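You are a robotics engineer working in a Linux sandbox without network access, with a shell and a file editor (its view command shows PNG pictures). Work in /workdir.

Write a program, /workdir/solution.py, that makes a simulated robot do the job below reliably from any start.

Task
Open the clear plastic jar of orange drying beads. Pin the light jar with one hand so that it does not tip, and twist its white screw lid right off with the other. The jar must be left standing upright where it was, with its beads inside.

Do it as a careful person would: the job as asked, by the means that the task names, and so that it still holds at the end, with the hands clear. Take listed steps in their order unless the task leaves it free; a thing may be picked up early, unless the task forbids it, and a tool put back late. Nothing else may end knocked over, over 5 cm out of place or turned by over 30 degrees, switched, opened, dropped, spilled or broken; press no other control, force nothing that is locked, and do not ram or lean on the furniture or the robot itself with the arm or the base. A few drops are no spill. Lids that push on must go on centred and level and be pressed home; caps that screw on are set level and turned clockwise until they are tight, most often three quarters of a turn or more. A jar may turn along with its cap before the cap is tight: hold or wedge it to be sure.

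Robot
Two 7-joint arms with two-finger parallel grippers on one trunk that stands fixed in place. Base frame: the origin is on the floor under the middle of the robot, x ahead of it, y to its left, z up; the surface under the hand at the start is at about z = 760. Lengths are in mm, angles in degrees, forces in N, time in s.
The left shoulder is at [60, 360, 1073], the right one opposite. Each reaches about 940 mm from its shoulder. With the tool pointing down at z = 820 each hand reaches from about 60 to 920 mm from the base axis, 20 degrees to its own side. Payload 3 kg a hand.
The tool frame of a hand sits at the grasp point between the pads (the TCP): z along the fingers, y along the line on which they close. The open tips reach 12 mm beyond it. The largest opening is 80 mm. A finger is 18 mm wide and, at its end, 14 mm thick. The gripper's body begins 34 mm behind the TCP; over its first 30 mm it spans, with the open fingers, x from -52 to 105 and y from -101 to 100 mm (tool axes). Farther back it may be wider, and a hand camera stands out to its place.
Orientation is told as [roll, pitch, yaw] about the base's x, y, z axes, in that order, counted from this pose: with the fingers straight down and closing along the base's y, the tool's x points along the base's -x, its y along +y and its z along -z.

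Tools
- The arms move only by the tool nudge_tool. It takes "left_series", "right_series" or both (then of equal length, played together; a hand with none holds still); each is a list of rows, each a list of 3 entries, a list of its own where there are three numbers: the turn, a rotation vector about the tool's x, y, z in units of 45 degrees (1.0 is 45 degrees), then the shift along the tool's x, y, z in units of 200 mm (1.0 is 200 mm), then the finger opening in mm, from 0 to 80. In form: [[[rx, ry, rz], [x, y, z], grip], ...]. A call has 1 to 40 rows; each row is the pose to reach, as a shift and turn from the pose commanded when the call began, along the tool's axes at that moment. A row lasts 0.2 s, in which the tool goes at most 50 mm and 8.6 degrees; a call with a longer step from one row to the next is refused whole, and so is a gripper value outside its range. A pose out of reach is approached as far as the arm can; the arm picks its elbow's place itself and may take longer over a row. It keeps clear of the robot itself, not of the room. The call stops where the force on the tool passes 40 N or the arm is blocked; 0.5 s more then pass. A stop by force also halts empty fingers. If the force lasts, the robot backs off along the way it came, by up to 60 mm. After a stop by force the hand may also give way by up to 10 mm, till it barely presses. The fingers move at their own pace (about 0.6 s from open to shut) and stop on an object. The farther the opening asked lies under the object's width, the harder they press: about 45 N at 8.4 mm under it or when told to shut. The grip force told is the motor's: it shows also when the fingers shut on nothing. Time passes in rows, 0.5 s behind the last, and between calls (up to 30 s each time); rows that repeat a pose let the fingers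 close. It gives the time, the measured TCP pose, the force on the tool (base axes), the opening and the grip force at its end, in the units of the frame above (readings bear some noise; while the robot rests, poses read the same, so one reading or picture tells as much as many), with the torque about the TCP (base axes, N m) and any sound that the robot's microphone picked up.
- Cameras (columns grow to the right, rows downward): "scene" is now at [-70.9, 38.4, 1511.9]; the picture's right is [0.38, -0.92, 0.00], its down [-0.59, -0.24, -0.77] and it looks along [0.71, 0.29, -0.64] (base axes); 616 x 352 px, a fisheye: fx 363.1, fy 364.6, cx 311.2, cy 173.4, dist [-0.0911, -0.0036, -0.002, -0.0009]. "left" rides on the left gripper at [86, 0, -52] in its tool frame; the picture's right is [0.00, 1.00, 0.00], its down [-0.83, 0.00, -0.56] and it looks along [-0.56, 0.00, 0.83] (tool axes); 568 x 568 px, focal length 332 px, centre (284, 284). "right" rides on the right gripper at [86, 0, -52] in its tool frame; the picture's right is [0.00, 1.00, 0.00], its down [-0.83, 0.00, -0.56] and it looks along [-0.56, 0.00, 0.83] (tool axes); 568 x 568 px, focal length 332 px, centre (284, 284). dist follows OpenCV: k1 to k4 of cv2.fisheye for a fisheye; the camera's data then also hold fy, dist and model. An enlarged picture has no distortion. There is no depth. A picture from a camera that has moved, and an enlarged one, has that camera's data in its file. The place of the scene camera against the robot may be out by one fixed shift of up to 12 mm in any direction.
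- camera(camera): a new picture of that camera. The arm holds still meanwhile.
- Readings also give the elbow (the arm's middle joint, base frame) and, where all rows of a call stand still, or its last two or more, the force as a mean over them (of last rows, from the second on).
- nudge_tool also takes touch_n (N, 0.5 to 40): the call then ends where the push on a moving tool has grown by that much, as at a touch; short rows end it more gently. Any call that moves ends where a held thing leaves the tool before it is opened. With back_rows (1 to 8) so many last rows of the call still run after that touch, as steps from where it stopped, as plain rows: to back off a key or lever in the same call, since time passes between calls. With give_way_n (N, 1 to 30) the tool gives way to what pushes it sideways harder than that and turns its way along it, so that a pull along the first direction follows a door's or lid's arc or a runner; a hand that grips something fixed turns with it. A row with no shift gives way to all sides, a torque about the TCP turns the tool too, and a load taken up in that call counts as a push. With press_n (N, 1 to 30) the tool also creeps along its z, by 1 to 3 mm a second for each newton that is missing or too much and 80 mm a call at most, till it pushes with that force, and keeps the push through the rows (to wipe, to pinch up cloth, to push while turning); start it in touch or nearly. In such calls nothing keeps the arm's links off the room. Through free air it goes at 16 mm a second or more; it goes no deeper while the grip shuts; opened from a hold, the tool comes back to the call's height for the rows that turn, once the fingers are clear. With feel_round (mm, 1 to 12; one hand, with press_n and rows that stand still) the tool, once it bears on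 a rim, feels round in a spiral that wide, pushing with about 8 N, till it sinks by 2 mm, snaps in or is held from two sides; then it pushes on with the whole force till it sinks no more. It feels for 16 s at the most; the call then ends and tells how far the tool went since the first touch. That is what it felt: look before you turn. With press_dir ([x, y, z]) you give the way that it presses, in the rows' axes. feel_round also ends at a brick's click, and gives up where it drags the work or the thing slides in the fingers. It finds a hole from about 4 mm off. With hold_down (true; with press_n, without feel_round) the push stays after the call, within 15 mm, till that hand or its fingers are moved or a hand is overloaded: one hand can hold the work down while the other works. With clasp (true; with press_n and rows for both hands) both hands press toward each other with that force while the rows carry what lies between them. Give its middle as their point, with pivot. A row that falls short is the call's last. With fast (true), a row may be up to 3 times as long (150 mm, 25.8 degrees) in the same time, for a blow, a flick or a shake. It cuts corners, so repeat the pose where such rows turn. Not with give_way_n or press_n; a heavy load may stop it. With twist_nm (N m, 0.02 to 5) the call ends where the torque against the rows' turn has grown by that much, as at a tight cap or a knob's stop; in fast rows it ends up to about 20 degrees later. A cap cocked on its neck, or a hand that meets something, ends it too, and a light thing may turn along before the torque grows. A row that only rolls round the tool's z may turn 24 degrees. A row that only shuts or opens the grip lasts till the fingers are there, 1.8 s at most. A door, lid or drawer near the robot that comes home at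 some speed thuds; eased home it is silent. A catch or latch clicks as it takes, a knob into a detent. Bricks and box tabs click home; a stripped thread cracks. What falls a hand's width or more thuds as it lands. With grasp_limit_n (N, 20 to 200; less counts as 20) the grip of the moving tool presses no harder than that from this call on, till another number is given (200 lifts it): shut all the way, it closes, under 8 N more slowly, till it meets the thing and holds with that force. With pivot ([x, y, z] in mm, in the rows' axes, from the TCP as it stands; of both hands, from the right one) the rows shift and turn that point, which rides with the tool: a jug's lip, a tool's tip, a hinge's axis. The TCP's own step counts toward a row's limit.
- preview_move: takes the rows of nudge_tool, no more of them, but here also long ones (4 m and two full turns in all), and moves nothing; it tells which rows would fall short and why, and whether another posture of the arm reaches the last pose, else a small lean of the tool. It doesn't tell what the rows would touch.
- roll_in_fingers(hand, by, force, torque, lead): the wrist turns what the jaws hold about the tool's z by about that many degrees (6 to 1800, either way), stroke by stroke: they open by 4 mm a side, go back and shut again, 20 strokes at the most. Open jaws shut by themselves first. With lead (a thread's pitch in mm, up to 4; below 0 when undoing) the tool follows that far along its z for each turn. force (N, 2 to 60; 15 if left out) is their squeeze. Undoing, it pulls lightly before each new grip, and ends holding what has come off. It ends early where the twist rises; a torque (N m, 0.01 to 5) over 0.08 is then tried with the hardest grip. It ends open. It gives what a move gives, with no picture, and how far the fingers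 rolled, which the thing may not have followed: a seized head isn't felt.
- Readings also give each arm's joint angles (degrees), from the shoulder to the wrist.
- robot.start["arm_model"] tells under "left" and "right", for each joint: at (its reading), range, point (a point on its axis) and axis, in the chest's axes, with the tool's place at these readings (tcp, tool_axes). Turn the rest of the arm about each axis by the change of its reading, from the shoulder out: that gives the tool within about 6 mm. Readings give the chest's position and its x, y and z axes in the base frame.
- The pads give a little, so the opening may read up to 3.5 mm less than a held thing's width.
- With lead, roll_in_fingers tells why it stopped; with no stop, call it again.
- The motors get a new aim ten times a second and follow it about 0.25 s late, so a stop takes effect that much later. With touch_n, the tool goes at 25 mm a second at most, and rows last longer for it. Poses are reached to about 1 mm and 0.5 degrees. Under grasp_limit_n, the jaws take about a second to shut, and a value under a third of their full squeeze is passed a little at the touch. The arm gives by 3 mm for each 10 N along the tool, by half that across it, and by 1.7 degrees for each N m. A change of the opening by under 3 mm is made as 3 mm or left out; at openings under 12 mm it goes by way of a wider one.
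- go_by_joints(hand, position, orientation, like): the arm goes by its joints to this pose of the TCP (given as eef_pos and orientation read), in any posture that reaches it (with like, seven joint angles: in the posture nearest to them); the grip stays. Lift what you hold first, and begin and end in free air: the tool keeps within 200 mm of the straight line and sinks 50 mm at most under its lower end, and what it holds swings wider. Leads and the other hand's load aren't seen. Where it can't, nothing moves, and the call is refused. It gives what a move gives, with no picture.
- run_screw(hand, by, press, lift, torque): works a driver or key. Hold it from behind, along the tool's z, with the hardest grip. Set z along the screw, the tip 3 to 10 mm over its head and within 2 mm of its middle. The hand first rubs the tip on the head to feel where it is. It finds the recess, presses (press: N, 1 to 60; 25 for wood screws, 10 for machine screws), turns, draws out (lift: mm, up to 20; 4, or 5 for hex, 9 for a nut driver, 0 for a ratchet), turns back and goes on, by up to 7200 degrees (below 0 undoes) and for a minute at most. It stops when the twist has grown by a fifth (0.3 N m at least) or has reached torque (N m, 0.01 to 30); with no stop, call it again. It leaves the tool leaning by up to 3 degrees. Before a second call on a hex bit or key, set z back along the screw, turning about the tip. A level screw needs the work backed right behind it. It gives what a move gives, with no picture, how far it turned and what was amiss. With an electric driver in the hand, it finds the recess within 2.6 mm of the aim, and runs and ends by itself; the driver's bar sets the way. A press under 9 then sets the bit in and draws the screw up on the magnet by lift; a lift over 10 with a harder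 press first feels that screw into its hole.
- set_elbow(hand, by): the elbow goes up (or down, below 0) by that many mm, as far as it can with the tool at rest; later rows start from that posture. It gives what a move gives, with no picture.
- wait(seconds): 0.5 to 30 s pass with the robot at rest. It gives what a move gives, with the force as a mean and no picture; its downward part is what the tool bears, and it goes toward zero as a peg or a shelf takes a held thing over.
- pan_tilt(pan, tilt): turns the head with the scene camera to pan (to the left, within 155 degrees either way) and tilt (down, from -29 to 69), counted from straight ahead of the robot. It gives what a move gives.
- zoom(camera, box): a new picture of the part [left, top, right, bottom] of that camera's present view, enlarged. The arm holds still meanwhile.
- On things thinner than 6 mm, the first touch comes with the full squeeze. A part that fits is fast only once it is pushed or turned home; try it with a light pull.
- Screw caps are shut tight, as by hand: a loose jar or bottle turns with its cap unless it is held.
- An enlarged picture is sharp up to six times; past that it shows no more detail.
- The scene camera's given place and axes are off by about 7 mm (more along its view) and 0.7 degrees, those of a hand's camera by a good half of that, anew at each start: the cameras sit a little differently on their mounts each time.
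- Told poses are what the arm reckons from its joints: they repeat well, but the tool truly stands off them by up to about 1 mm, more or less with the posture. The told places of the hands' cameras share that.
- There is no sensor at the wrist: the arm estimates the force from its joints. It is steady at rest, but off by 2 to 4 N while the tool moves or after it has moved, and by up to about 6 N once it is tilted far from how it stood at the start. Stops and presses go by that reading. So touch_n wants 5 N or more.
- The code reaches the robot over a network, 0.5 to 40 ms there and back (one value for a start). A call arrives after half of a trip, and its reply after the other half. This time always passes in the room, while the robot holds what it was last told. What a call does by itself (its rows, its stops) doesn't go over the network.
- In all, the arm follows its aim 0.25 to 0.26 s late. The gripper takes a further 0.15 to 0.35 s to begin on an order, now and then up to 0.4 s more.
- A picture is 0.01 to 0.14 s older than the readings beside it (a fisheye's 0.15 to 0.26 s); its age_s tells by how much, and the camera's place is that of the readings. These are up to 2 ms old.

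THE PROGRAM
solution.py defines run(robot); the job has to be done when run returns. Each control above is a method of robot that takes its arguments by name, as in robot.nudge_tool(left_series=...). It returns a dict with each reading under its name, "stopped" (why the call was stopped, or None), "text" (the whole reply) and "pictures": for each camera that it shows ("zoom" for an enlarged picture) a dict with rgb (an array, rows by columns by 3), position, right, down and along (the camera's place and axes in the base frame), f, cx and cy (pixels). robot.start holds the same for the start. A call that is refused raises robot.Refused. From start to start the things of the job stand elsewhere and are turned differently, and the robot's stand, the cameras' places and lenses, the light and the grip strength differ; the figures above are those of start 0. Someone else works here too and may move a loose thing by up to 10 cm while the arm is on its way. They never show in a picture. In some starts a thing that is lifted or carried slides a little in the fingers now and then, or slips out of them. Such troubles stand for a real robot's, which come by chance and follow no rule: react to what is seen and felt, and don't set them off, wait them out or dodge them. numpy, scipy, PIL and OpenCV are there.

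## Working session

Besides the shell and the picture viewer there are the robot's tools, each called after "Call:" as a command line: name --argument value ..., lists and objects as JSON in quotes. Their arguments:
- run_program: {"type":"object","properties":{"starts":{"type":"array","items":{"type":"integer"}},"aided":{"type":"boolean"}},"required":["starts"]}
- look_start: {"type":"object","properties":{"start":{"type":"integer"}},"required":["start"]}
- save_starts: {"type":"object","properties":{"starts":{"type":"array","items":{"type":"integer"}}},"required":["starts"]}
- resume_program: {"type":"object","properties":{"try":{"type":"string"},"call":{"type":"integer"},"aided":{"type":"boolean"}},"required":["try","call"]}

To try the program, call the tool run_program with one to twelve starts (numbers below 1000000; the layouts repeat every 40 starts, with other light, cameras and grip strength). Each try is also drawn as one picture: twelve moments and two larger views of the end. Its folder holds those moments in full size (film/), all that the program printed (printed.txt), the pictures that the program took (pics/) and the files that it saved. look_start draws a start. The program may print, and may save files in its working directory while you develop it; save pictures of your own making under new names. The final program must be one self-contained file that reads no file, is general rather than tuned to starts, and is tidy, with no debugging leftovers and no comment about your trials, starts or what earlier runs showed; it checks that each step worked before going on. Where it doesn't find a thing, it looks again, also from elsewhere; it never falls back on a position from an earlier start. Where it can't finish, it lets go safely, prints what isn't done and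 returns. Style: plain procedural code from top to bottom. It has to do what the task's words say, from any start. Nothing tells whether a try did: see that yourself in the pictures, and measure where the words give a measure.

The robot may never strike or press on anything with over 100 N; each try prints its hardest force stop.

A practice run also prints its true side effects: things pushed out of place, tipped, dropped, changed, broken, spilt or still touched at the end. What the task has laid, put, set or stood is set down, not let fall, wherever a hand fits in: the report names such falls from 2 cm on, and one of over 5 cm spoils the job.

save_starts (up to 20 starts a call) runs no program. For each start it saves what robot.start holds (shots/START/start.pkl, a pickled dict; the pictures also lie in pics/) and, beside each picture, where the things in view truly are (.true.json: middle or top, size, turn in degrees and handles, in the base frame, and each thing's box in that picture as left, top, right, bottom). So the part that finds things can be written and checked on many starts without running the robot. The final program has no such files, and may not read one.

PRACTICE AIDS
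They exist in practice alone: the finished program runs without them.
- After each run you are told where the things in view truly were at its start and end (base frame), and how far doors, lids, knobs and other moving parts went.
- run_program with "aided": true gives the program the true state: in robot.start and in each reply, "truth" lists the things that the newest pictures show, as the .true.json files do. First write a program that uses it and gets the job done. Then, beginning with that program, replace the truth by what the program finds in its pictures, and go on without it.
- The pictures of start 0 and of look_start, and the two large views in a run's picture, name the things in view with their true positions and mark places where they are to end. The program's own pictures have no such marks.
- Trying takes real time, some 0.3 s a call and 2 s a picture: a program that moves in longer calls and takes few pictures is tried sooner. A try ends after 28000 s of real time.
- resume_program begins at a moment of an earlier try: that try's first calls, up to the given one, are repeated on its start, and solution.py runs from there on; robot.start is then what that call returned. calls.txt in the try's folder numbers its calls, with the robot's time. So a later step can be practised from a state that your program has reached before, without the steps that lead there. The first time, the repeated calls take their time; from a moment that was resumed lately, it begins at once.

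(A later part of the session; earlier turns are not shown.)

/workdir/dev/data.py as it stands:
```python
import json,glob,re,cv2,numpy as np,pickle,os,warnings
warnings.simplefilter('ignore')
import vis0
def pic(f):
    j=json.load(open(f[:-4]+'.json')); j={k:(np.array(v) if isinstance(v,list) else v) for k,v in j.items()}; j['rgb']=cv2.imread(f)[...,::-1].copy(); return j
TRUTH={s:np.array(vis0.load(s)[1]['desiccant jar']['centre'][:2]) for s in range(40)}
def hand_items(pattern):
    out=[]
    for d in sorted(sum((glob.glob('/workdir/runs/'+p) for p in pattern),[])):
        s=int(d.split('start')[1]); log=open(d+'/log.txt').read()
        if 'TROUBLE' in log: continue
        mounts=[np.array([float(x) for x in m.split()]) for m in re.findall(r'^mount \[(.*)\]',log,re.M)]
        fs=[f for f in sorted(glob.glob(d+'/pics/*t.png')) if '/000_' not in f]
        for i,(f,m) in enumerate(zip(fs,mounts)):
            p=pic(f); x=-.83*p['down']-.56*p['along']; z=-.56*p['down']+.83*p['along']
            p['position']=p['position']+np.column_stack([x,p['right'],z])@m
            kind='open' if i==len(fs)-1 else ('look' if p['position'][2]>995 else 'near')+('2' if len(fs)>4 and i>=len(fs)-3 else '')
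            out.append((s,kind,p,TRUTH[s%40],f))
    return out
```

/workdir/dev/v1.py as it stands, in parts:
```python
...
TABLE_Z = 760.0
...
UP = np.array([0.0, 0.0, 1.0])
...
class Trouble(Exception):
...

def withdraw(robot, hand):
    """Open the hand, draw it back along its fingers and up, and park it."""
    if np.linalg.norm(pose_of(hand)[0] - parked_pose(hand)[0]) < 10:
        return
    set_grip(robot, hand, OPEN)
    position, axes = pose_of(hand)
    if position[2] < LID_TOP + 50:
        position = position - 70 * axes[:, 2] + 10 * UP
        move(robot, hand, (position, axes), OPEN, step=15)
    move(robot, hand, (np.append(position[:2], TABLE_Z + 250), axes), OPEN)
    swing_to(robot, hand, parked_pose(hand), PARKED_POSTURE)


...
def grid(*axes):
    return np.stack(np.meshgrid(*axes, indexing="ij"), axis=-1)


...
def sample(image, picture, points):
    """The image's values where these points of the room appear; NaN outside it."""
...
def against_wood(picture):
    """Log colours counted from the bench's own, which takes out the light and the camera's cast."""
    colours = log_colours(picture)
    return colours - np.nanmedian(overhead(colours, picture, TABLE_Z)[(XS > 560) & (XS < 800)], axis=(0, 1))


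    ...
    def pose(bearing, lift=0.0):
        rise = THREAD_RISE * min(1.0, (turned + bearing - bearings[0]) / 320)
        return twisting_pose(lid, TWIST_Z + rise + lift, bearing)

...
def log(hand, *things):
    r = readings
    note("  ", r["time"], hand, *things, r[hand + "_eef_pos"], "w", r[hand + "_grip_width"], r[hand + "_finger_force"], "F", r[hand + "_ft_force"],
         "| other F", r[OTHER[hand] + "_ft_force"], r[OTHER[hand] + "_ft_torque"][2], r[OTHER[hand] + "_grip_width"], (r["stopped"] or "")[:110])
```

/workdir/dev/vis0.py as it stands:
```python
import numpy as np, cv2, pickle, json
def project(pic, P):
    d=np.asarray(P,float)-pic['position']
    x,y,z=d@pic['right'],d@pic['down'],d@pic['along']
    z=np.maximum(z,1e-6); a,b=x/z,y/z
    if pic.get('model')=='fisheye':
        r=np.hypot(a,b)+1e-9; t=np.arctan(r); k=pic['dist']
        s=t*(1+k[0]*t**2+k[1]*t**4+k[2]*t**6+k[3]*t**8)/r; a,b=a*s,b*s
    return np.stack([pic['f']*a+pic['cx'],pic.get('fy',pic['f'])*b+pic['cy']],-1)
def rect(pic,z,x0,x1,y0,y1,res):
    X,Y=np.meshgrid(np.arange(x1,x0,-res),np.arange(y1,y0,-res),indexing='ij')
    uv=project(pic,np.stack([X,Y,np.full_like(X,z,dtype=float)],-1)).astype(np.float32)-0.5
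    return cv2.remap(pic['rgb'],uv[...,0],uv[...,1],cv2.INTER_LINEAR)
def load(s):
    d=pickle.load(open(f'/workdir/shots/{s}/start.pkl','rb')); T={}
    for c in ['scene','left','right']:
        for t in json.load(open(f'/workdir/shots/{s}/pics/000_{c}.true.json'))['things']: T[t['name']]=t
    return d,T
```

```bash
cd /workdir/dev; cat > t8.py <<'E'
from data import *
import v1
from v1 import *
np.set_printoptions(suppress=True,precision=1,linewidth=200)
items=[(s,k,p,t,against_wood(p)) for s,k,p,t,f in hand_items(['008*','009*','010*']) if k in('look','near')]
def fit_beads(picture,colours,guess,r_in,r_outs,hs,scale,span):
    red=np.clip((colours[...,0]-colours[...,1])/scale,0,1)
    toward=np.arctan2(*(picture["position"][:2]-guess)[::-1])
    angles=toward+np.radians(np.linspace(-span,span,25))
    arc=np.column_stack([np.cos(angles),np.sin(angles),0*angles])
    inside=np.vstack([r_in*arc+h*UP for h in hs])
    outside=np.vstack([r*arc for r in r_outs])
    steps=np.arange(-40,41,1.0)
    centres=(np.append(guess,TABLE_Z)+grid(steps,steps,[0])).reshape(-1,1,3)
    score=np.nan_to_num(sample(red,picture,centres+inside)).mean(1)-np.nan_to_num(sample(red,picture,centres+outside)).mean(1)
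    return centres[score.argmax(),0,:2],score.max()
for par in [(28,(37,41),(5,10,15),.12,90),(28,(33,36),(5,10,15),.12,90),(29,(33,36),(4,8,12),.12,100),(27,(33,35),(4,8,12),.12,100),(29,(33,36),(4,8,12),.2,100),(29,(34,37),(5,9,13,17),.2,110),(28,(32,35),(4,7,10),.2,110),(28,(33,36),(5,9,13),.3,110)]:
    E={}
    for s,kind,p,t,c in items:
        d=t-p['position'][:2]; d/=np.linalg.norm(d); M=np.array([d,[-d[1],d[0]]])
        b,q=fit_beads(p,c,t+[8,-10],*par); E.setdefault(kind,[]).append(np.r_[M@(b-t),q*100])
    print(par)
    for k,v in E.items(): v=np.array(v); print('   ',k,'mean',v.mean(0),'sd',v.std(0),'min',v.min(0),'max',v.max(0))
E
python t8.py
```

```text
(28, (37, 41), (5, 10, 15), 0.12, 90)
    look mean [ 2.1 -0.  67.9] sd [ 2.6  2.3 10.5] min [-1.9 -6.1 45.8] max [ 8.9  4.6 91.7]
    near mean [ 0.7  0.5 53.7] sd [ 1.6  2.3 10.8] min [-1.7 -5.  32.7] max [ 4.8  4.9 76. ]
(28, (33, 36), (5, 10, 15), 0.12, 90)
    look mean [ 2.4 -0.6 69.7] sd [2.4 1.8 8.8] min [-3.3 -5.  51.6] max [ 7.3  2.6 89.2]
    near mean [ 0.8 -0.5 54.5] sd [1.7 1.8 9.1] min [-2.6 -4.2 34.1] max [ 4.2  3.7 74.1]
(29, (33, 36), (4, 8, 12), 0.12, 100)
    look mean [ 3.6 -0.5 65. ] sd [1.9 1.7 7.9] min [-1.1 -5.3 45.4] max [ 7.3  2.8 81.8]
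    near mean [ 2.5 -0.5 51.4] sd [1.8 1.7 7.9] min [-2.6 -4.2 34.5] max [ 5.7  3.7 66.5]
(27, (33, 35), (4, 8, 12), 0.12, 100)
    look mean [ 2.  -0.7 66.5] sd [2.  1.8 8.1] min [-2.9 -5.  50.6] max [ 6.   3.4 85.4]
    near mean [ 0.8 -1.  51.7] sd [2.1 2.  9.3] min [-3.9 -4.1 30.9] max [ 4.4  4.  69.1]
(29, (33, 36), (4, 8, 12), 0.2, 100)
    look mean [ 3.8 -0.5 44.6] sd [1.9 1.8 7. ] min [-1.2 -4.8 29.8] max [ 7.3  4.9 58.9]
    near mean [ 2.8 -0.4 33.6] sd [1.8 1.9 6.2] min [-2.6 -5.  21.6] max [ 6.   3.7 45.8]
(29, (34, 37), (5, 9, 13, 17), 0.2, 110)
    look mean [ 3.5 -0.4 39.9] sd [2.2 1.7 7.4] min [-2.  -4.5 25. ] max [ 8.2  3.7 55.8]
    near mean [ 1.9 -0.2 30.4] sd [1.9 1.9 6.7] min [-3.5 -5.2 17.2] max [ 6.6  4.1 43.4]
(28, (32, 35), (4, 7, 10), 0.2, 110)
    look mean [ 2.7 -0.4 40.6] sd [1.9 2.  6.2] min [-2.5 -5.  26.6] max [ 6.   4.3 51.3]
    near mean [ 2.  -0.8 30.7] sd [1.8 1.8 5.5] min [-3.1 -4.2 20.6] max [ 4.7  3.7 41.4]
(28, (33, 36), (5, 9, 13), 0.3, 110)
    look mean [ 3.  -0.5 27.9] sd [2.1 1.8 4.9] min [-2.9 -5.  18.8] max [ 6.9  3.4 38.2]
    near mean [ 1.6 -0.5 21.2] sd [2.  2.1 4.9] min [-3.5 -4.8 12. ] max [ 5.3  4.1 32.7]
```

```bash
cd /workdir; cat > solution.py <<'E'
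"""Open the jar of drying beads.

One hand pins the jar from the side. The other twists the lid off stroke by stroke and lays it on the bench.
If the two hands cannot both reach the jar, the holding hand brings it nearer first and stands it back afterwards.
Lengths are in mm, angles in degrees, forces in N. A bearing is a direction on the bench, anticlockwise from x.
"""
import cv2
import numpy as np
from scipy import ndimage
from scipy.spatial.transform import Rotation

# The bench, the jar and its lid
TABLE_Z = 760.0
JAR_RADIUS = 34.0
LID_RADIUS = 28.75
LID_HEIGHT = 15.0
LID_TOP = TABLE_Z + 111.0
THREAD_TURN = 270.0
THREAD_RISE = 3.0

# The hands
SIDE = {"left": 1, "right": -1}
OTHER = {"left": "right", "right": "left"}
OPEN, AJAR, SHUT = 80, 72, 0
REACH = 700.0
HOLD_Z = TABLE_Z + 61.0
TWIST_Z = LID_TOP - 3.5
CLEAR_Z = TABLE_Z + 250.0
STROKE = 50.0
FAR_VIEW, NEAR_VIEW = (120, 115), (55, 50)
HOLDING_POSTURE = [-5, 25, 15, 120, 115, 75, 15]
PARKED_POSTURE = [5, -15, 0, 130, 0, 60, 0]

# Overhead maps of the bench
CELL = 2.0
XS, YS = np.arange(400, 1000, CELL), np.arange(-440, 440, CELL)

UP = np.array([0.0, 0.0, 1.0])
FINGERS_DOWN = np.diag([-1.0, 1.0, -1.0])

readings = {}


class Trouble(Exception):
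    """A step did not work."""


# ---------------------------------------------------------------- poses, as (position, tool axes)

def tool_axes(orientation):
    return Rotation.from_euler("xyz", orientation, degrees=True).as_matrix() @ FINGERS_DOWN


def pose_of(hand):
    return np.array(readings[hand + "_eef_pos"], float), tool_axes(readings[hand + "_orientation"])


def force_on(hand):
    return np.array(readings[hand + "_ft_force"], float)


def parked_pose(hand):
    return np.array([470.0, 400.0 * SIDE[hand], CLEAR_Z + 60]), FINGERS_DOWN


def is_parked(hand):
    return np.linalg.norm(pose_of(hand)[0] - parked_pose(hand)[0]) < 10


def is_level(hand):
    return pose_of(hand)[1][2, 2] > -0.5


def in_reach(hand, pose, spare=0.0):
    """Whether the wrist, 207 mm behind the TCP and 88 mm off its axis, is near enough to the shoulder."""
    position, axes = pose
    arm = position - 207 * axes[:, 2] - [60, 360 * SIDE[hand], 1073]
    across = arm - (arm @ axes[:, 2]) * axes[:, 2]
    return np.linalg.norm(arm - 88 * across / np.linalg.norm(across)) <= REACH - spare


def level_pose(jar, bearing, back=0.0, up=0.0):
    """Fingers level round the jar's body, camera on top, the hand lying toward the bearing."""
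    axes = tool_axes([0, 88, bearing])
    return np.append(jar, HOLD_Z + up) - (5 + back) * axes[:, 2], axes


def holding_bearing(holder, jar):
    """Swung out to the holder's own side as far as it reaches, which leaves room for the other hand."""
    side = SIDE[holder]
    to_shoulder = np.degrees(np.arctan2(360 - side * jar[1], 60 - jar[0])) % 360
    bearings = side * (to_shoulder - np.arange(35, -1, -5))
    return next((bearing for bearing in bearings if in_reach(holder, level_pose(jar, bearing))), bearings[-1])


def holding_pose(holder, jar, back=0.0, up=0.0):
    return level_pose(jar, holding_bearing(holder, jar), back, up)


def twisting_pose(lid, height, bearing, back=0.0):
    """Pads on the lid's rim, the hand leaning toward the bearing so that it passes the holder's camera."""
    axes = tool_axes([0, -30, bearing - 180])
    return np.append(lid, height) - (3 + back) * axes[:, 2], axes


def stroke_ends(holder, jar):
    """First and last bearing of an anticlockwise stroke: across from the holder, on the robot's side."""
    return np.sort(holding_bearing(holder, jar) + 180 - SIDE[holder] * np.array([2, 2 + STROKE]))


# ---------------------------------------------------------------- moves

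def glide(robot, hand, start, end, grip, step=35.0, dwell=0, **options):
    """Go straight from the commanded pose `start` to `end`. Return why the call stopped, or None."""
    shift = start[1].T @ (end[0] - start[0])
    turn = Rotation.from_matrix(start[1].T @ end[1]).as_rotvec(degrees=True)
    count = int(np.ceil(max(1, min(36, np.linalg.norm(shift) / step), np.linalg.norm(turn) / 8)))
    shares = np.minimum(np.arange(1, count + dwell + 1) / count, 1)
    rows = [[(share * turn / 45).tolist(), (share * shift / 200).tolist(), grip] for share in shares]
    readings.update(robot.nudge_tool(**{hand + "_series": rows}, **options))
    return readings["stopped"]


def move(robot, hand, pose, grip, **options):
    stopped = glide(robot, hand, pose_of(hand), pose, grip, **options)
    if stopped or np.linalg.norm(pose_of(hand)[0] - pose[0]) > 6:
        raise Trouble(f"the {hand} hand did not get to its place ({stopped or 'it fell short'})")


def move_by(robot, hand, shift, grip, **options):
    position, axes = pose_of(hand)
    move(robot, hand, (position + shift, axes), grip, **options)


def swing_to(robot, hand, pose, posture):
    orientation = Rotation.from_matrix(pose[1] @ FINGERS_DOWN).as_euler("xyz", degrees=True)
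    readings.update(robot.go_by_joints(hand=hand, position=pose[0].tolist(), orientation=orientation.tolist(),
                                       like=posture))
    if readings["stopped"]:
        raise Trouble(f"the {hand} arm did not get to its place ({readings['stopped']})")


def set_grip(robot, hand, grip, **options):
    glide(robot, hand, pose_of(hand), pose_of(hand), grip, dwell=2, **options)


def holds(hand, radius):
    return abs(readings[hand + "_grip_width"] - (2 * radius - 1)) < 3.5 and readings[hand + "_finger_force"] > 8


def set_down(robot, hand):
    """Lower what the hand holds till it touches, at most to the bench. Return whether it touched."""
    position, axes = pose_of(hand)
    lowest = min(position[2], HOLD_Z - 1 if is_level(hand) else TABLE_Z + 6)
    return bool(glide(robot, hand, (position, axes), (np.append(position[:2], lowest), axes), SHUT, step=2, touch_n=6))


def withdraw(robot, hand):
    """Open the hand, draw it back and up, and park it."""
    if is_parked(hand):
        return
    if readings[hand + "_grip_width"] < OPEN - 2:
        set_grip(robot, hand, OPEN)
    if pose_of(hand)[0][2] < LID_TOP + 40:
        move_by(robot, hand, 35 * UP - 60 * pose_of(hand)[1][:, 2], OPEN, step=15)
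    if pose_of(hand)[0][2] < CLEAR_Z:
        move_by(robot, hand, (CLEAR_Z - pose_of(hand)[0][2]) * UP, OPEN)
    if is_level(hand):
        swing_to(robot, hand, parked_pose(hand), PARKED_POSTURE)
    else:
        move(robot, hand, parked_pose(hand), OPEN)


def let_go(robot):
    """Set down whatever is held and park both hands, the one at the lid first."""
    for hand in sorted(SIDE, key=is_level):
        try:
            if holds(hand, JAR_RADIUS) or holds(hand, LID_RADIUS):
                set_down(robot, hand)
            withdraw(robot, hand)
        except (Trouble, robot.Refused) as trouble:
            print(f"The {hand} hand could not be parked: {trouble}.")


# ---------------------------------------------------------------- pictures

def grid(*axes):
    return np.stack(np.meshgrid(*axes, indexing="ij"), axis=-1)


def directions(bearings):
    angles = np.radians(bearings)
    return np.column_stack([np.cos(angles), np.sin(angles), np.zeros(len(angles))])


def log_colours(picture):
    return np.log(cv2.GaussianBlur(picture["rgb"].astype(np.float32), (0, 0), 0.8) + 12.0)


def sample(image, picture, points):
    """The image's values where these points of the room appear in the picture; NaN outside it."""
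    rays = points - picture["position"]
    depth = np.maximum(rays @ picture["along"], 1.0)
    maps = [picture["f"] * (rays @ picture[axis]) / depth + picture[centre] - 0.5
            for axis, centre in (("right", "cx"), ("down", "cy"))]
    values = cv2.remap(image, *[m.astype(np.float32).reshape(len(m), -1) for m in maps],
                       cv2.INTER_LINEAR, borderValue=(np.nan,) * 3)
    return values.reshape(depth.shape + image.shape[2:])


def overhead(image, picture, height):
    return sample(image, picture, grid(XS, YS, [height])[:, :, 0])


def against_wood(picture):
    """Log colours counted from the bench's own, which takes out the light and the camera's cast."""
    colours = log_colours(picture)
    return colours - np.nanmedian(overhead(colours, picture, TABLE_Z)[(XS > 560) & (XS < 800)], axis=(0, 1))


def redness(picture):
    """From 0 for the bench's wood to 1 for the orange of the beads."""
    colours = against_wood(picture)
    return np.clip((colours[..., 0] - colours[..., 1]) / 0.12, 0, 1)


def head_picture(robot, pan=0, tilt=44):
    readings.update(robot.pan_tilt(pan=pan, tilt=tilt))
    return robot.zoom(camera="scene", box=[140, 3, 480, 343])["pictures"]["zoom"]


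def hand_picture(robot, hand):
    """A picture from the open hand, the camera's place corrected by where the seams of the finger pads appear."""
    picture = robot.camera(camera=hand)["pictures"][hand]
    tcp, axes = pose_of(hand)
    seam = np.vstack([np.linspace([9, 48.9, -5], [9, 48.9, 8], 10), np.linspace([8, 48, -6], [-7.5, 48, -6], 10)])
    seams = np.vstack([seam, seam * [1, -1, 1]])
    outward = np.sign(seams) * [0, 0.6, 0]
    grey = log_colours(picture).mean(axis=2)
    best = np.zeros(3)
    for reach, step in ((12, 0.8), (1.2, 0.2)):
        steps = np.arange(-reach, reach + step / 2, step)
        shifts = (best + grid(steps, steps, steps)).reshape(-1, 1, 3)
        finger = sample(grey, picture, tcp + (seams + outward - shifts) @ axes.T)
        pad = sample(grey, picture, tcp + (seams - outward - shifts) @ axes.T)
        best = shifts[np.nan_to_num(np.tanh(finger - pad)).mean(axis=1).argmax(), 0]
    return dict(picture, position=picture["position"] + axes @ best)


def white_discs(picture, height):
    """Level, even, pale discs of the lid's size at this height, as (score from 0 to 1, place)."""
    view = np.nan_to_num(overhead(against_wood(picture), picture, height))
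    pale = np.clip((view[..., 2] - view[..., 0]) / 0.25, 0, 1) * np.clip((view[..., 2] + 0.2) / 0.3, 0, 1)
    width = 2 * int((LID_RADIUS - 5) / CELL) + 1
    disc = cv2.getStructuringElement(cv2.MORPH_ELLIPSE, (width, width)).astype(np.float32)
    disc /= disc.sum()
    variance = np.maximum(cv2.filter2D(view ** 2, -1, disc) - cv2.filter2D(view, -1, disc) ** 2, 0).sum(axis=2)
    rim = []
    for direction in directions(np.arange(0, 360, 15))[:, :2]:
        inner, outer = (np.roll(view, np.round(-radius * direction / CELL).astype(int), axis=(0, 1))
                        for radius in (LID_RADIUS - 3.5, LID_RADIUS + 3.5))
        rim.append(np.tanh(np.linalg.norm(inner - outer, axis=2) / 0.4))
    score = np.mean(rim, axis=0) * cv2.filter2D(pale, -1, disc) ** 2 * np.exp(-variance / 0.25 ** 2)
    peaks = np.argwhere((score == ndimage.maximum_filter(score, 15)) & (score > 0.25))
    return [(score[i, j], np.array([XS[i], YS[j]])) for i, j in peaks]


def best_place(candidates, least):
    score, place = max(candidates, key=lambda candidate: candidate[0], default=(0, None))
    return place if score > least else None


def find_shut_jar(picture):
    """Roughly where a white lid stands over orange beads, or None."""
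    red = redness(picture)
    patch = grid(np.linspace(-18, 18, 25), np.linspace(6, 22, 12))
    candidates = []
    for score, place in white_discs(picture, LID_TOP):
        toward = np.append(picture["position"][:2] - place, 0)
        toward /= np.linalg.norm(toward)
        foot = np.append(place, TABLE_Z) + 24 * toward + patch @ np.array([np.cross(toward, UP), UP])
        candidates.append((score * np.mean(sample(red, picture, foot) > 0.5), place))
    return best_place(candidates, 0.25)


def find_loose_lid(picture):
    return best_place(white_discs(picture, TABLE_Z + LID_HEIGHT), 0.78)


def locate_by_lid(picture):
    """The shut jar's middle to about a millimetre, from the rim of its lid, or None."""
    place = find_shut_jar(picture)
    if place is None:
        return None
    colours = log_colours(picture)
    ring = directions(np.arange(0, 360, 7.5))
    centre = np.append(place, LID_TOP)
    ray = (centre - picture["position"]) / np.linalg.norm(centre - picture["position"])
    for reach, depth, step, gap in ((5, 12, 1.0, 1.2), (1.5, 3, 0.25, 0.5)):
        steps = np.arange(-reach, reach + step / 2, step)
        offsets = grid(steps, steps, np.arange(-depth, depth + step, 2 * step)).reshape(-1, 1, 3)
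        centres = centre + offsets @ np.array([[1, 0, 0], [0, 1, 0], ray])
        inner = sample(colours, picture, centres + (LID_RADIUS - gap) * ring)
        outer = sample(colours, picture, centres + (LID_RADIUS + gap) * ring)
        contrast = np.nan_to_num(np.tanh(np.linalg.norm(inner - outer, axis=-1) / 0.5)).mean(axis=1)
        centre = centres[contrast.argmax(), 0]
    return centre[:2]


def locate_by_beads(picture, guess):
    """The middle of an upright jar near the guess, from the outline of the beads in its foot, or None."""
    red = redness(picture)
    toward = picture["position"][:2] - guess
    arc = directions(np.degrees(np.arctan2(toward[1], toward[0])) + np.linspace(-90, 90, 25))
    inside = np.vstack([(JAR_RADIUS - 6) * arc + height * UP for height in (5, 10, 15)])
    outside = np.vstack([(JAR_RADIUS + offset) * arc for offset in (-1, 2)])
    steps = np.arange(-60, 61)
    centres = (np.append(guess, TABLE_Z) + grid(steps, steps, [0])).reshape(-1, 1, 3)
    beads, wood = (np.nan_to_num(sample(red, picture, centres + points)).mean(axis=1) for points in (inside, outside))
    return best_place(zip(beads - wood, centres[:, 0, :2]), 0.25)


def search(robot, find):
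    """Look with the head at several angles, then with each hand from its side of the bench."""
    for pan, tilt in ((0, 44), (15, 38), (-15, 38)):
        place = find(head_picture(robot, pan, tilt))
        if place is not None:
            return place
    for hand in SIDE:
        swing_to(robot, hand, holding_pose(hand, (XS.mean(), YS.mean()), back=260, up=200), HOLDING_POSTURE)
        place = find(hand_picture(robot, hand))
        withdraw(robot, hand)
        if place is not None:
            return place
    return None


def map_bench(picture, jar):
    """The x of the bench's front edge, and a map of the distance from anything on the bench but the jar."""
    view = overhead(against_wood(picture), picture, TABLE_Z)
    light = view.mean(axis=2)
    rise = np.nan_to_num(ndimage.gaussian_filter1d(np.nanmedian(light, axis=1), 2, order=1))
    edge = XS[np.argmax(np.where(XS < jar[0], rise, 0))]
    bare = np.linalg.norm(view - light[..., None], axis=2) < 0.15
    bare[XS < edge + 20] = True
    camera = picture["position"]
    for height in np.linspace(TABLE_Z, LID_TOP, 8):
        behind_jar = camera[:2] + (jar - camera[:2]) * (camera[2] - TABLE_Z) / (camera[2] - height)
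        bare |= np.linalg.norm(grid(XS, YS) - behind_jar, axis=2) < JAR_RADIUS + 14
    return edge, CELL * ndimage.distance_transform_edt(~ndimage.binary_opening(~bare, iterations=2))


# ---------------------------------------------------------------- plans

def room_at(room, place):
    return ndimage.map_coordinates(room, (place - [XS[0], YS[0]])[:, None] / CELL, order=1)[0]


def both_reach(holder, jar, spare=0.0):
    return in_reach(holder, holding_pose(holder, jar)) and all(
        in_reach(OTHER[holder], twisting_pose(jar, TWIST_Z, bearing), spare) for bearing in stroke_ends(holder, jar))


def choose_holder(jar, room):
    """The nearer hand, unless the farther one has room to hold the jar and so spares moving it."""
    near = "left" if jar[1] > 0 else "right"
    if not both_reach(near, jar, 10) and both_reach(OTHER[near], jar, 10) and room_at(room, jar) > 150:
        return OTHER[near]
    return near


def work_place(holder, jar, edge, room):
    """The nearest bare place where both hands reach the jar."""
    shifts = grid(np.arange(-300, 1, 10), np.arange(-200, 201, 10)).reshape(-1, 2)
    for place in jar + shifts[np.argsort(np.linalg.norm(shifts, axis=1))]:
        if place[0] > edge + 70 and room_at(room, place) > 80 and both_reach(holder, place, 10):
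            return place
    raise Trouble("there is no bare place where both hands reach the jar")


def lid_places(twister, jar, home, edge, room):
    """Bare places for the lid on the twisting hand's side, out of the jar's way home; the best first."""
    side = SIDE[twister]
    beside = side * max(side * jar[1], side * home[1])
    places = grid(jar[0] + np.arange(-180, 181, 20), beside + side * np.arange(120, 261, 20)).reshape(-1, 2)
    margins = np.array([min(1.5 * (place[0] - edge), room_at(room, place), room_at(room, place + [0, 90 * side]), 150)
                        * in_reach(twister, twisting_pose(place, TABLE_Z, 90 * side), 10) for place in places])
    if margins.max() < 70:
        raise Trouble("there is no bare place for the lid")
    order = np.argsort(0.2 * np.linalg.norm(places - jar, axis=1) - margins)
    return places[order][margins[order] >= 70]


# ---------------------------------------------------------------- steps

def take_hold(robot, holder, jar, lid_on):
    """Close in on the jar, looking again on the way in case it has moved, and grip it. Return its place."""
    if is_parked(holder):
        swing_to(robot, holder, holding_pose(holder, jar, back=130, up=190), HOLDING_POSTURE)
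    view = FAR_VIEW
    for _ in range(8):
        move(robot, holder, holding_pose(holder, jar, *view), OPEN, step=25)
        picture = hand_picture(robot, holder)
        seen = locate_by_lid(picture) if lid_on else locate_by_beads(picture, jar)
        if seen is None:
            raise Trouble("the jar is not where it was seen")
        jar, miss = seen, np.linalg.norm(seen - jar)
        if view == NEAR_VIEW and miss < 10:
            break
        if view == NEAR_VIEW:
            move_by(robot, holder, (FAR_VIEW[1] - NEAR_VIEW[1]) * UP, OPEN)
        view = NEAR_VIEW if view == FAR_VIEW and miss < 40 else FAR_VIEW
    else:
        raise Trouble("the jar does not stay in one place")
    move(robot, holder, holding_pose(holder, jar), OPEN, step=10, touch_n=10)
    set_grip(robot, holder, SHUT, grasp_limit_n=50)
    if not holds(holder, JAR_RADIUS):
        raise Trouble("the jar is not between the fingers")
    position, axes = pose_of(holder)
    return jar + axes[:2, 1] * ((position[:2] - jar) @ axes[:2, 1])


def carry_jar(robot, job, place):
    """Carry the held jar just clear of the bench, stand it at the place and open the hand."""
    holder = job["holder"]
    try:
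        move_by(robot, holder, 5 * UP, SHUT, step=3)
        move(robot, holder, holding_pose(holder, place, up=5), SHUT, step=10)
        set_down(robot, holder)
    finally:
        position, axes = pose_of(holder)
        job["jar"] = (position + 5 * axes[:, 2])[:2]
    if not holds(holder, JAR_RADIUS):
        raise Trouble("the jar slipped from the fingers")
    set_grip(robot, holder, OPEN)


def twist_loose(robot, holder, jar):
    """Turn the lid stroke by stroke till a short lift no longer pulls on the jar. The hand ends holding the lid."""
    twister = OTHER[holder]
    first, last = stroke_ends(holder, jar)
    lid, height = jar, TWIST_Z
    move(robot, twister, twisting_pose(lid, height, (first + last) / 2, back=110), OPEN)
    move(robot, twister, twisting_pose(lid, height, (first + last) / 2), OPEN, step=10, touch_n=12)
    for turned in np.arange(STROKE, 4 * THREAD_TURN, STROKE):
        move(robot, twister, twisting_pose(lid, height, first), AJAR, dwell=3)
        start, unloaded = pose_of(twister), force_on(holder)
        set_grip(robot, twister, SHUT, grasp_limit_n=35 if turned < 1.5 * THREAD_TURN else 50)
        if not (holds(twister, LID_RADIUS) and holds(holder, JAR_RADIUS)):
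            raise Trouble("the hands do not have both the lid and the jar")
        height = TWIST_Z + THREAD_RISE * min(1, turned / THREAD_TURN)
        end = twisting_pose(lid, height, last)
        if glide(robot, twister, start, end, SHUT, dwell=2):
            raise Trouble(f"the twist was stopped ({readings['stopped']})")
        side_load = (force_on(holder) - unloaded)[:2]
        if turned > THREAD_TURN:
            lifted = twisting_pose(lid, height + 7, last)
            if glide(robot, twister, end, lifted, SHUT, step=2.5, dwell=3):
                raise Trouble(f"the lift was stopped ({readings['stopped']})")
            if (force_on(holder) - unloaded)[2] < 4:
                return
            glide(robot, twister, lifted, end, SHUT, step=2.5)
        set_grip(robot, twister, AJAR)
        lid = lid - 0.15 * side_load  # a stroke that is off the jar's axis pushes the holder aside
    raise Trouble("the lid does not come loose")


def lay_lid_down(robot, twister, places):
    """Lift the loose lid off the neck, carry it aside and lower it onto the bench."""
    bearing = 90 * SIDE[twister]
    move_by(robot, twister, 14 * UP, SHUT, step=4, touch_n=10)
    carrying_z = TWIST_Z + THREAD_RISE + 21
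    while len(places):
        place = places[0]
        move(robot, twister, twisting_pose(place, carrying_z, bearing), SHUT, step=20)
        move(robot, twister, twisting_pose(place, TABLE_Z + 40, bearing), SHUT, step=20)
        touched = set_down(robot, twister)
        if not holds(twister, LID_RADIUS):
            raise Trouble("the lid slipped from the fingers")
        if touched and pose_of(twister)[0][2] < TABLE_Z + 27:
            return
        move(robot, twister, twisting_pose(place, carrying_z, bearing), SHUT, step=20)
        places = places[np.linalg.norm(places - place, axis=1) > 60]
    raise Trouble("the lid did not meet the bare bench")


def open_jar(robot, job):
    """Pin the jar, twist its lid off and lay the lid aside. The holder keeps its grip."""
    jar = search(robot, find_shut_jar)
    if jar is None and job["unscrewed"]:
        return
    if jar is None:
        raise Trouble("the jar is not to be seen")
    edge, room = map_bench(head_picture(robot), jar)
    if not job["brought_nearer"]:
        job["holder"] = choose_holder(jar, room)
    holder, twister = job["holder"], OTHER[job["holder"]]
    job["jar"] = take_hold(robot, holder, jar, lid_on=True)
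    if not job["brought_nearer"]:
        job["home"] = job["jar"]
    if not both_reach(holder, job["jar"]):
        job["brought_nearer"] = True
        carry_jar(robot, job, work_place(holder, job["jar"], edge, room))
        job["jar"] = take_hold(robot, holder, job["jar"], lid_on=True)
    places = lid_places(twister, job["jar"], job["home"], edge, room)
    twist_loose(robot, holder, job["jar"])
    job["unscrewed"] = True
    lay_lid_down(robot, twister, places)
    withdraw(robot, twister)


def leave_jar(robot, job):
    """Leave the jar where it stood, and see that it is upright there with its beads."""
    holder, home = job["holder"], job["home"]
    if np.linalg.norm(job["jar"] - home) > 5:
        if not holds(holder, JAR_RADIUS):
            take_hold(robot, holder, job["jar"], lid_on=False)
        carry_jar(robot, job, home)
    elif is_parked(holder):
        swing_to(robot, holder, holding_pose(holder, home, back=130, up=190), HOLDING_POSTURE)
    else:
        set_grip(robot, holder, OPEN)
    move(robot, holder, holding_pose(holder, home, *FAR_VIEW), OPEN, step=15)
    seen = locate_by_beads(hand_picture(robot, holder), home)
    if seen is None:
        raise Trouble("the jar is not to be seen upright at its place")
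    if np.linalg.norm(seen - home) > 18:
        job["jar"] = seen
        raise Trouble("the jar stands off its place")
    withdraw(robot, holder)


def check_lid(robot, job):
    if find_shut_jar(head_picture(robot)) is not None:
        raise Trouble("the lid is still on the jar")
    if search(robot, find_loose_lid) is None:
        raise Trouble("the lid is not to be seen on the bench")


def attempt(robot, step, job, tries):
    """Do a step; after any trouble let go of everything and begin it again. Return whether it worked."""
    for _ in range(tries):
        try:
            step(robot, job)
            return True
        except (Trouble, robot.Refused) as trouble:
            print(f"Letting go: {trouble}.")
            let_go(robot)
    return False


def run(robot):
    readings.update(robot.start)
    job = {"holder": None, "home": None, "jar": None, "brought_nearer": False, "unscrewed": False}
    let_go(robot)

    opened = attempt(robot, open_jar, job, tries=5)
    at_home = job["home"] is None or attempt(robot, leave_jar, job, tries=4)
    lid_aside = opened and attempt(robot, check_lid, job, tries=1)

    if not opened:
        print("Not done: the lid is not off the jar.")
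    elif not lid_aside:
        print("Not done: the lid does not lie on the bench.")
    if not at_home:
        print("Not done: the jar does not stand upright where it was.")
    if lid_aside and at_home:
        print("Done: the open jar stands where it was, and its lid lies on the bench.")
E
cp solution.py dev/v2.py; cd dev; cat > t9.py <<'E'
from data import *
from v2 import *
np.set_printoptions(suppress=True,precision=1,linewidth=200)
def span(hand,pose):
    p,a=pose; arm=p-207*a[:,2]-[60,360*SIDE[hand],1073]; ac=arm-(arm@a[:,2])*a[:,2]; return np.linalg.norm(arm-88*ac/np.linalg.norm(ac))
worst={}
for x in range(480,930,10):
  for y in range(-300,360,10):
    j=np.array([x,y],float)
    for h in SIDE:
        if both_reach(h,j):
            f,l=stroke_ends(h,j)
            for k,v in (('standoff',span(OTHER[h],twisting_pose(j,TWIST_Z,(f+l)/2,110))),('withdraw',max(span(OTHER[h],(twisting_pose(j,TWIST_Z+35,b,60))) for b in (f,l))),('lift',max(span(OTHER[h],twisting_pose(j,TWIST_Z+24,b)) for b in (f,l)))):
                if v>worst.get(k,(0,))[0]: worst[k]=(round(v),x,y,h)
        if in_reach(h,holding_pose(h,j)):
            for k,v in (('top',(130,190)),('far',FAR_VIEW),('near',NEAR_VIEW)):
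                v=span(h,holding_pose(h,j,*v))
                if v>worst.get(k,(0,))[0]: worst[k]=(round(v),x,y,h)
print(worst)
j=np.array([697.5,-22.]); print('53',[round(span('left',twisting_pose(j,TWIST_Z,holding_bearing('right',j)+180+k,120))) for k in (-30,-22,-14,-6)],[round(span('left',twisting_pose(j,TWIST_Z,holding_bearing('right',j)+180+k))) for k in (-30,-22,-14,-6)])
print([(s,both_reach('left' if j[1]>0 else 'right',j),both_reach('right' if j[1]>0 else 'left',j,10)) for s,j in TRUTH.items() if not both_reach('left' if j[1]>0 else 'right',j)])
import time
E={}
for s,kind,p,t,f in hand_items(['008*','009*','010*']):
    if kind.endswith('2'): continue
    t0=time.time(); b=locate_by_beads(p,t+[8,-10]); t1=time.time(); l=locate_by_lid(p); t2=time.time()
    E.setdefault('b'+kind,[]).append(np.linalg.norm(b-t))
    if kind!='open': E.setdefault('l'+kind,[]).append(np.linalg.norm(l-t))
    else: assert l is None
print({k:(round(np.mean(v),1),round(max(v),1)) for k,v in E.items()},t1-t0,t2-t1)
E
python t9.py
```

```text
{'standoff': (655, 780, 170, 'right'), 'withdraw': (713, 780, 170, 'right'), 'lift': (700, 650, -170, 'right'), 'top': (569, 880, 30, 'left'), 'far': (586, 600, 340, 'right'), 'near': (646, 600, 340, 'right')}
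53 [752, 731, 709, 686] [710, 696, 682, 667]
[(1, False, False), (5, False, True), (6, False, False), (9, False, False), (10, False, np.False_), (11, False, np.False_), (12, False, False), (17, False, True), (21, False, True), (24, False, True), (25, False, np.False_), (26, False, True), (30, False, True), (32, False, True), (34, False, np.False_), (36, False, True)]
{'blook': (np.float64(3.5), np.float64(7.3)), 'llook': (np.float64(1.7), np.float64(3.1)), 'bnear': (np.float64(2.4), np.float64(4.5)), 'lnear': (np.float64(0.9), np.float64(1.6)), 'bopen': (np.float64(3.5), np.float64(8.5))} 0.0542142391204834 0.09477686882019043
```

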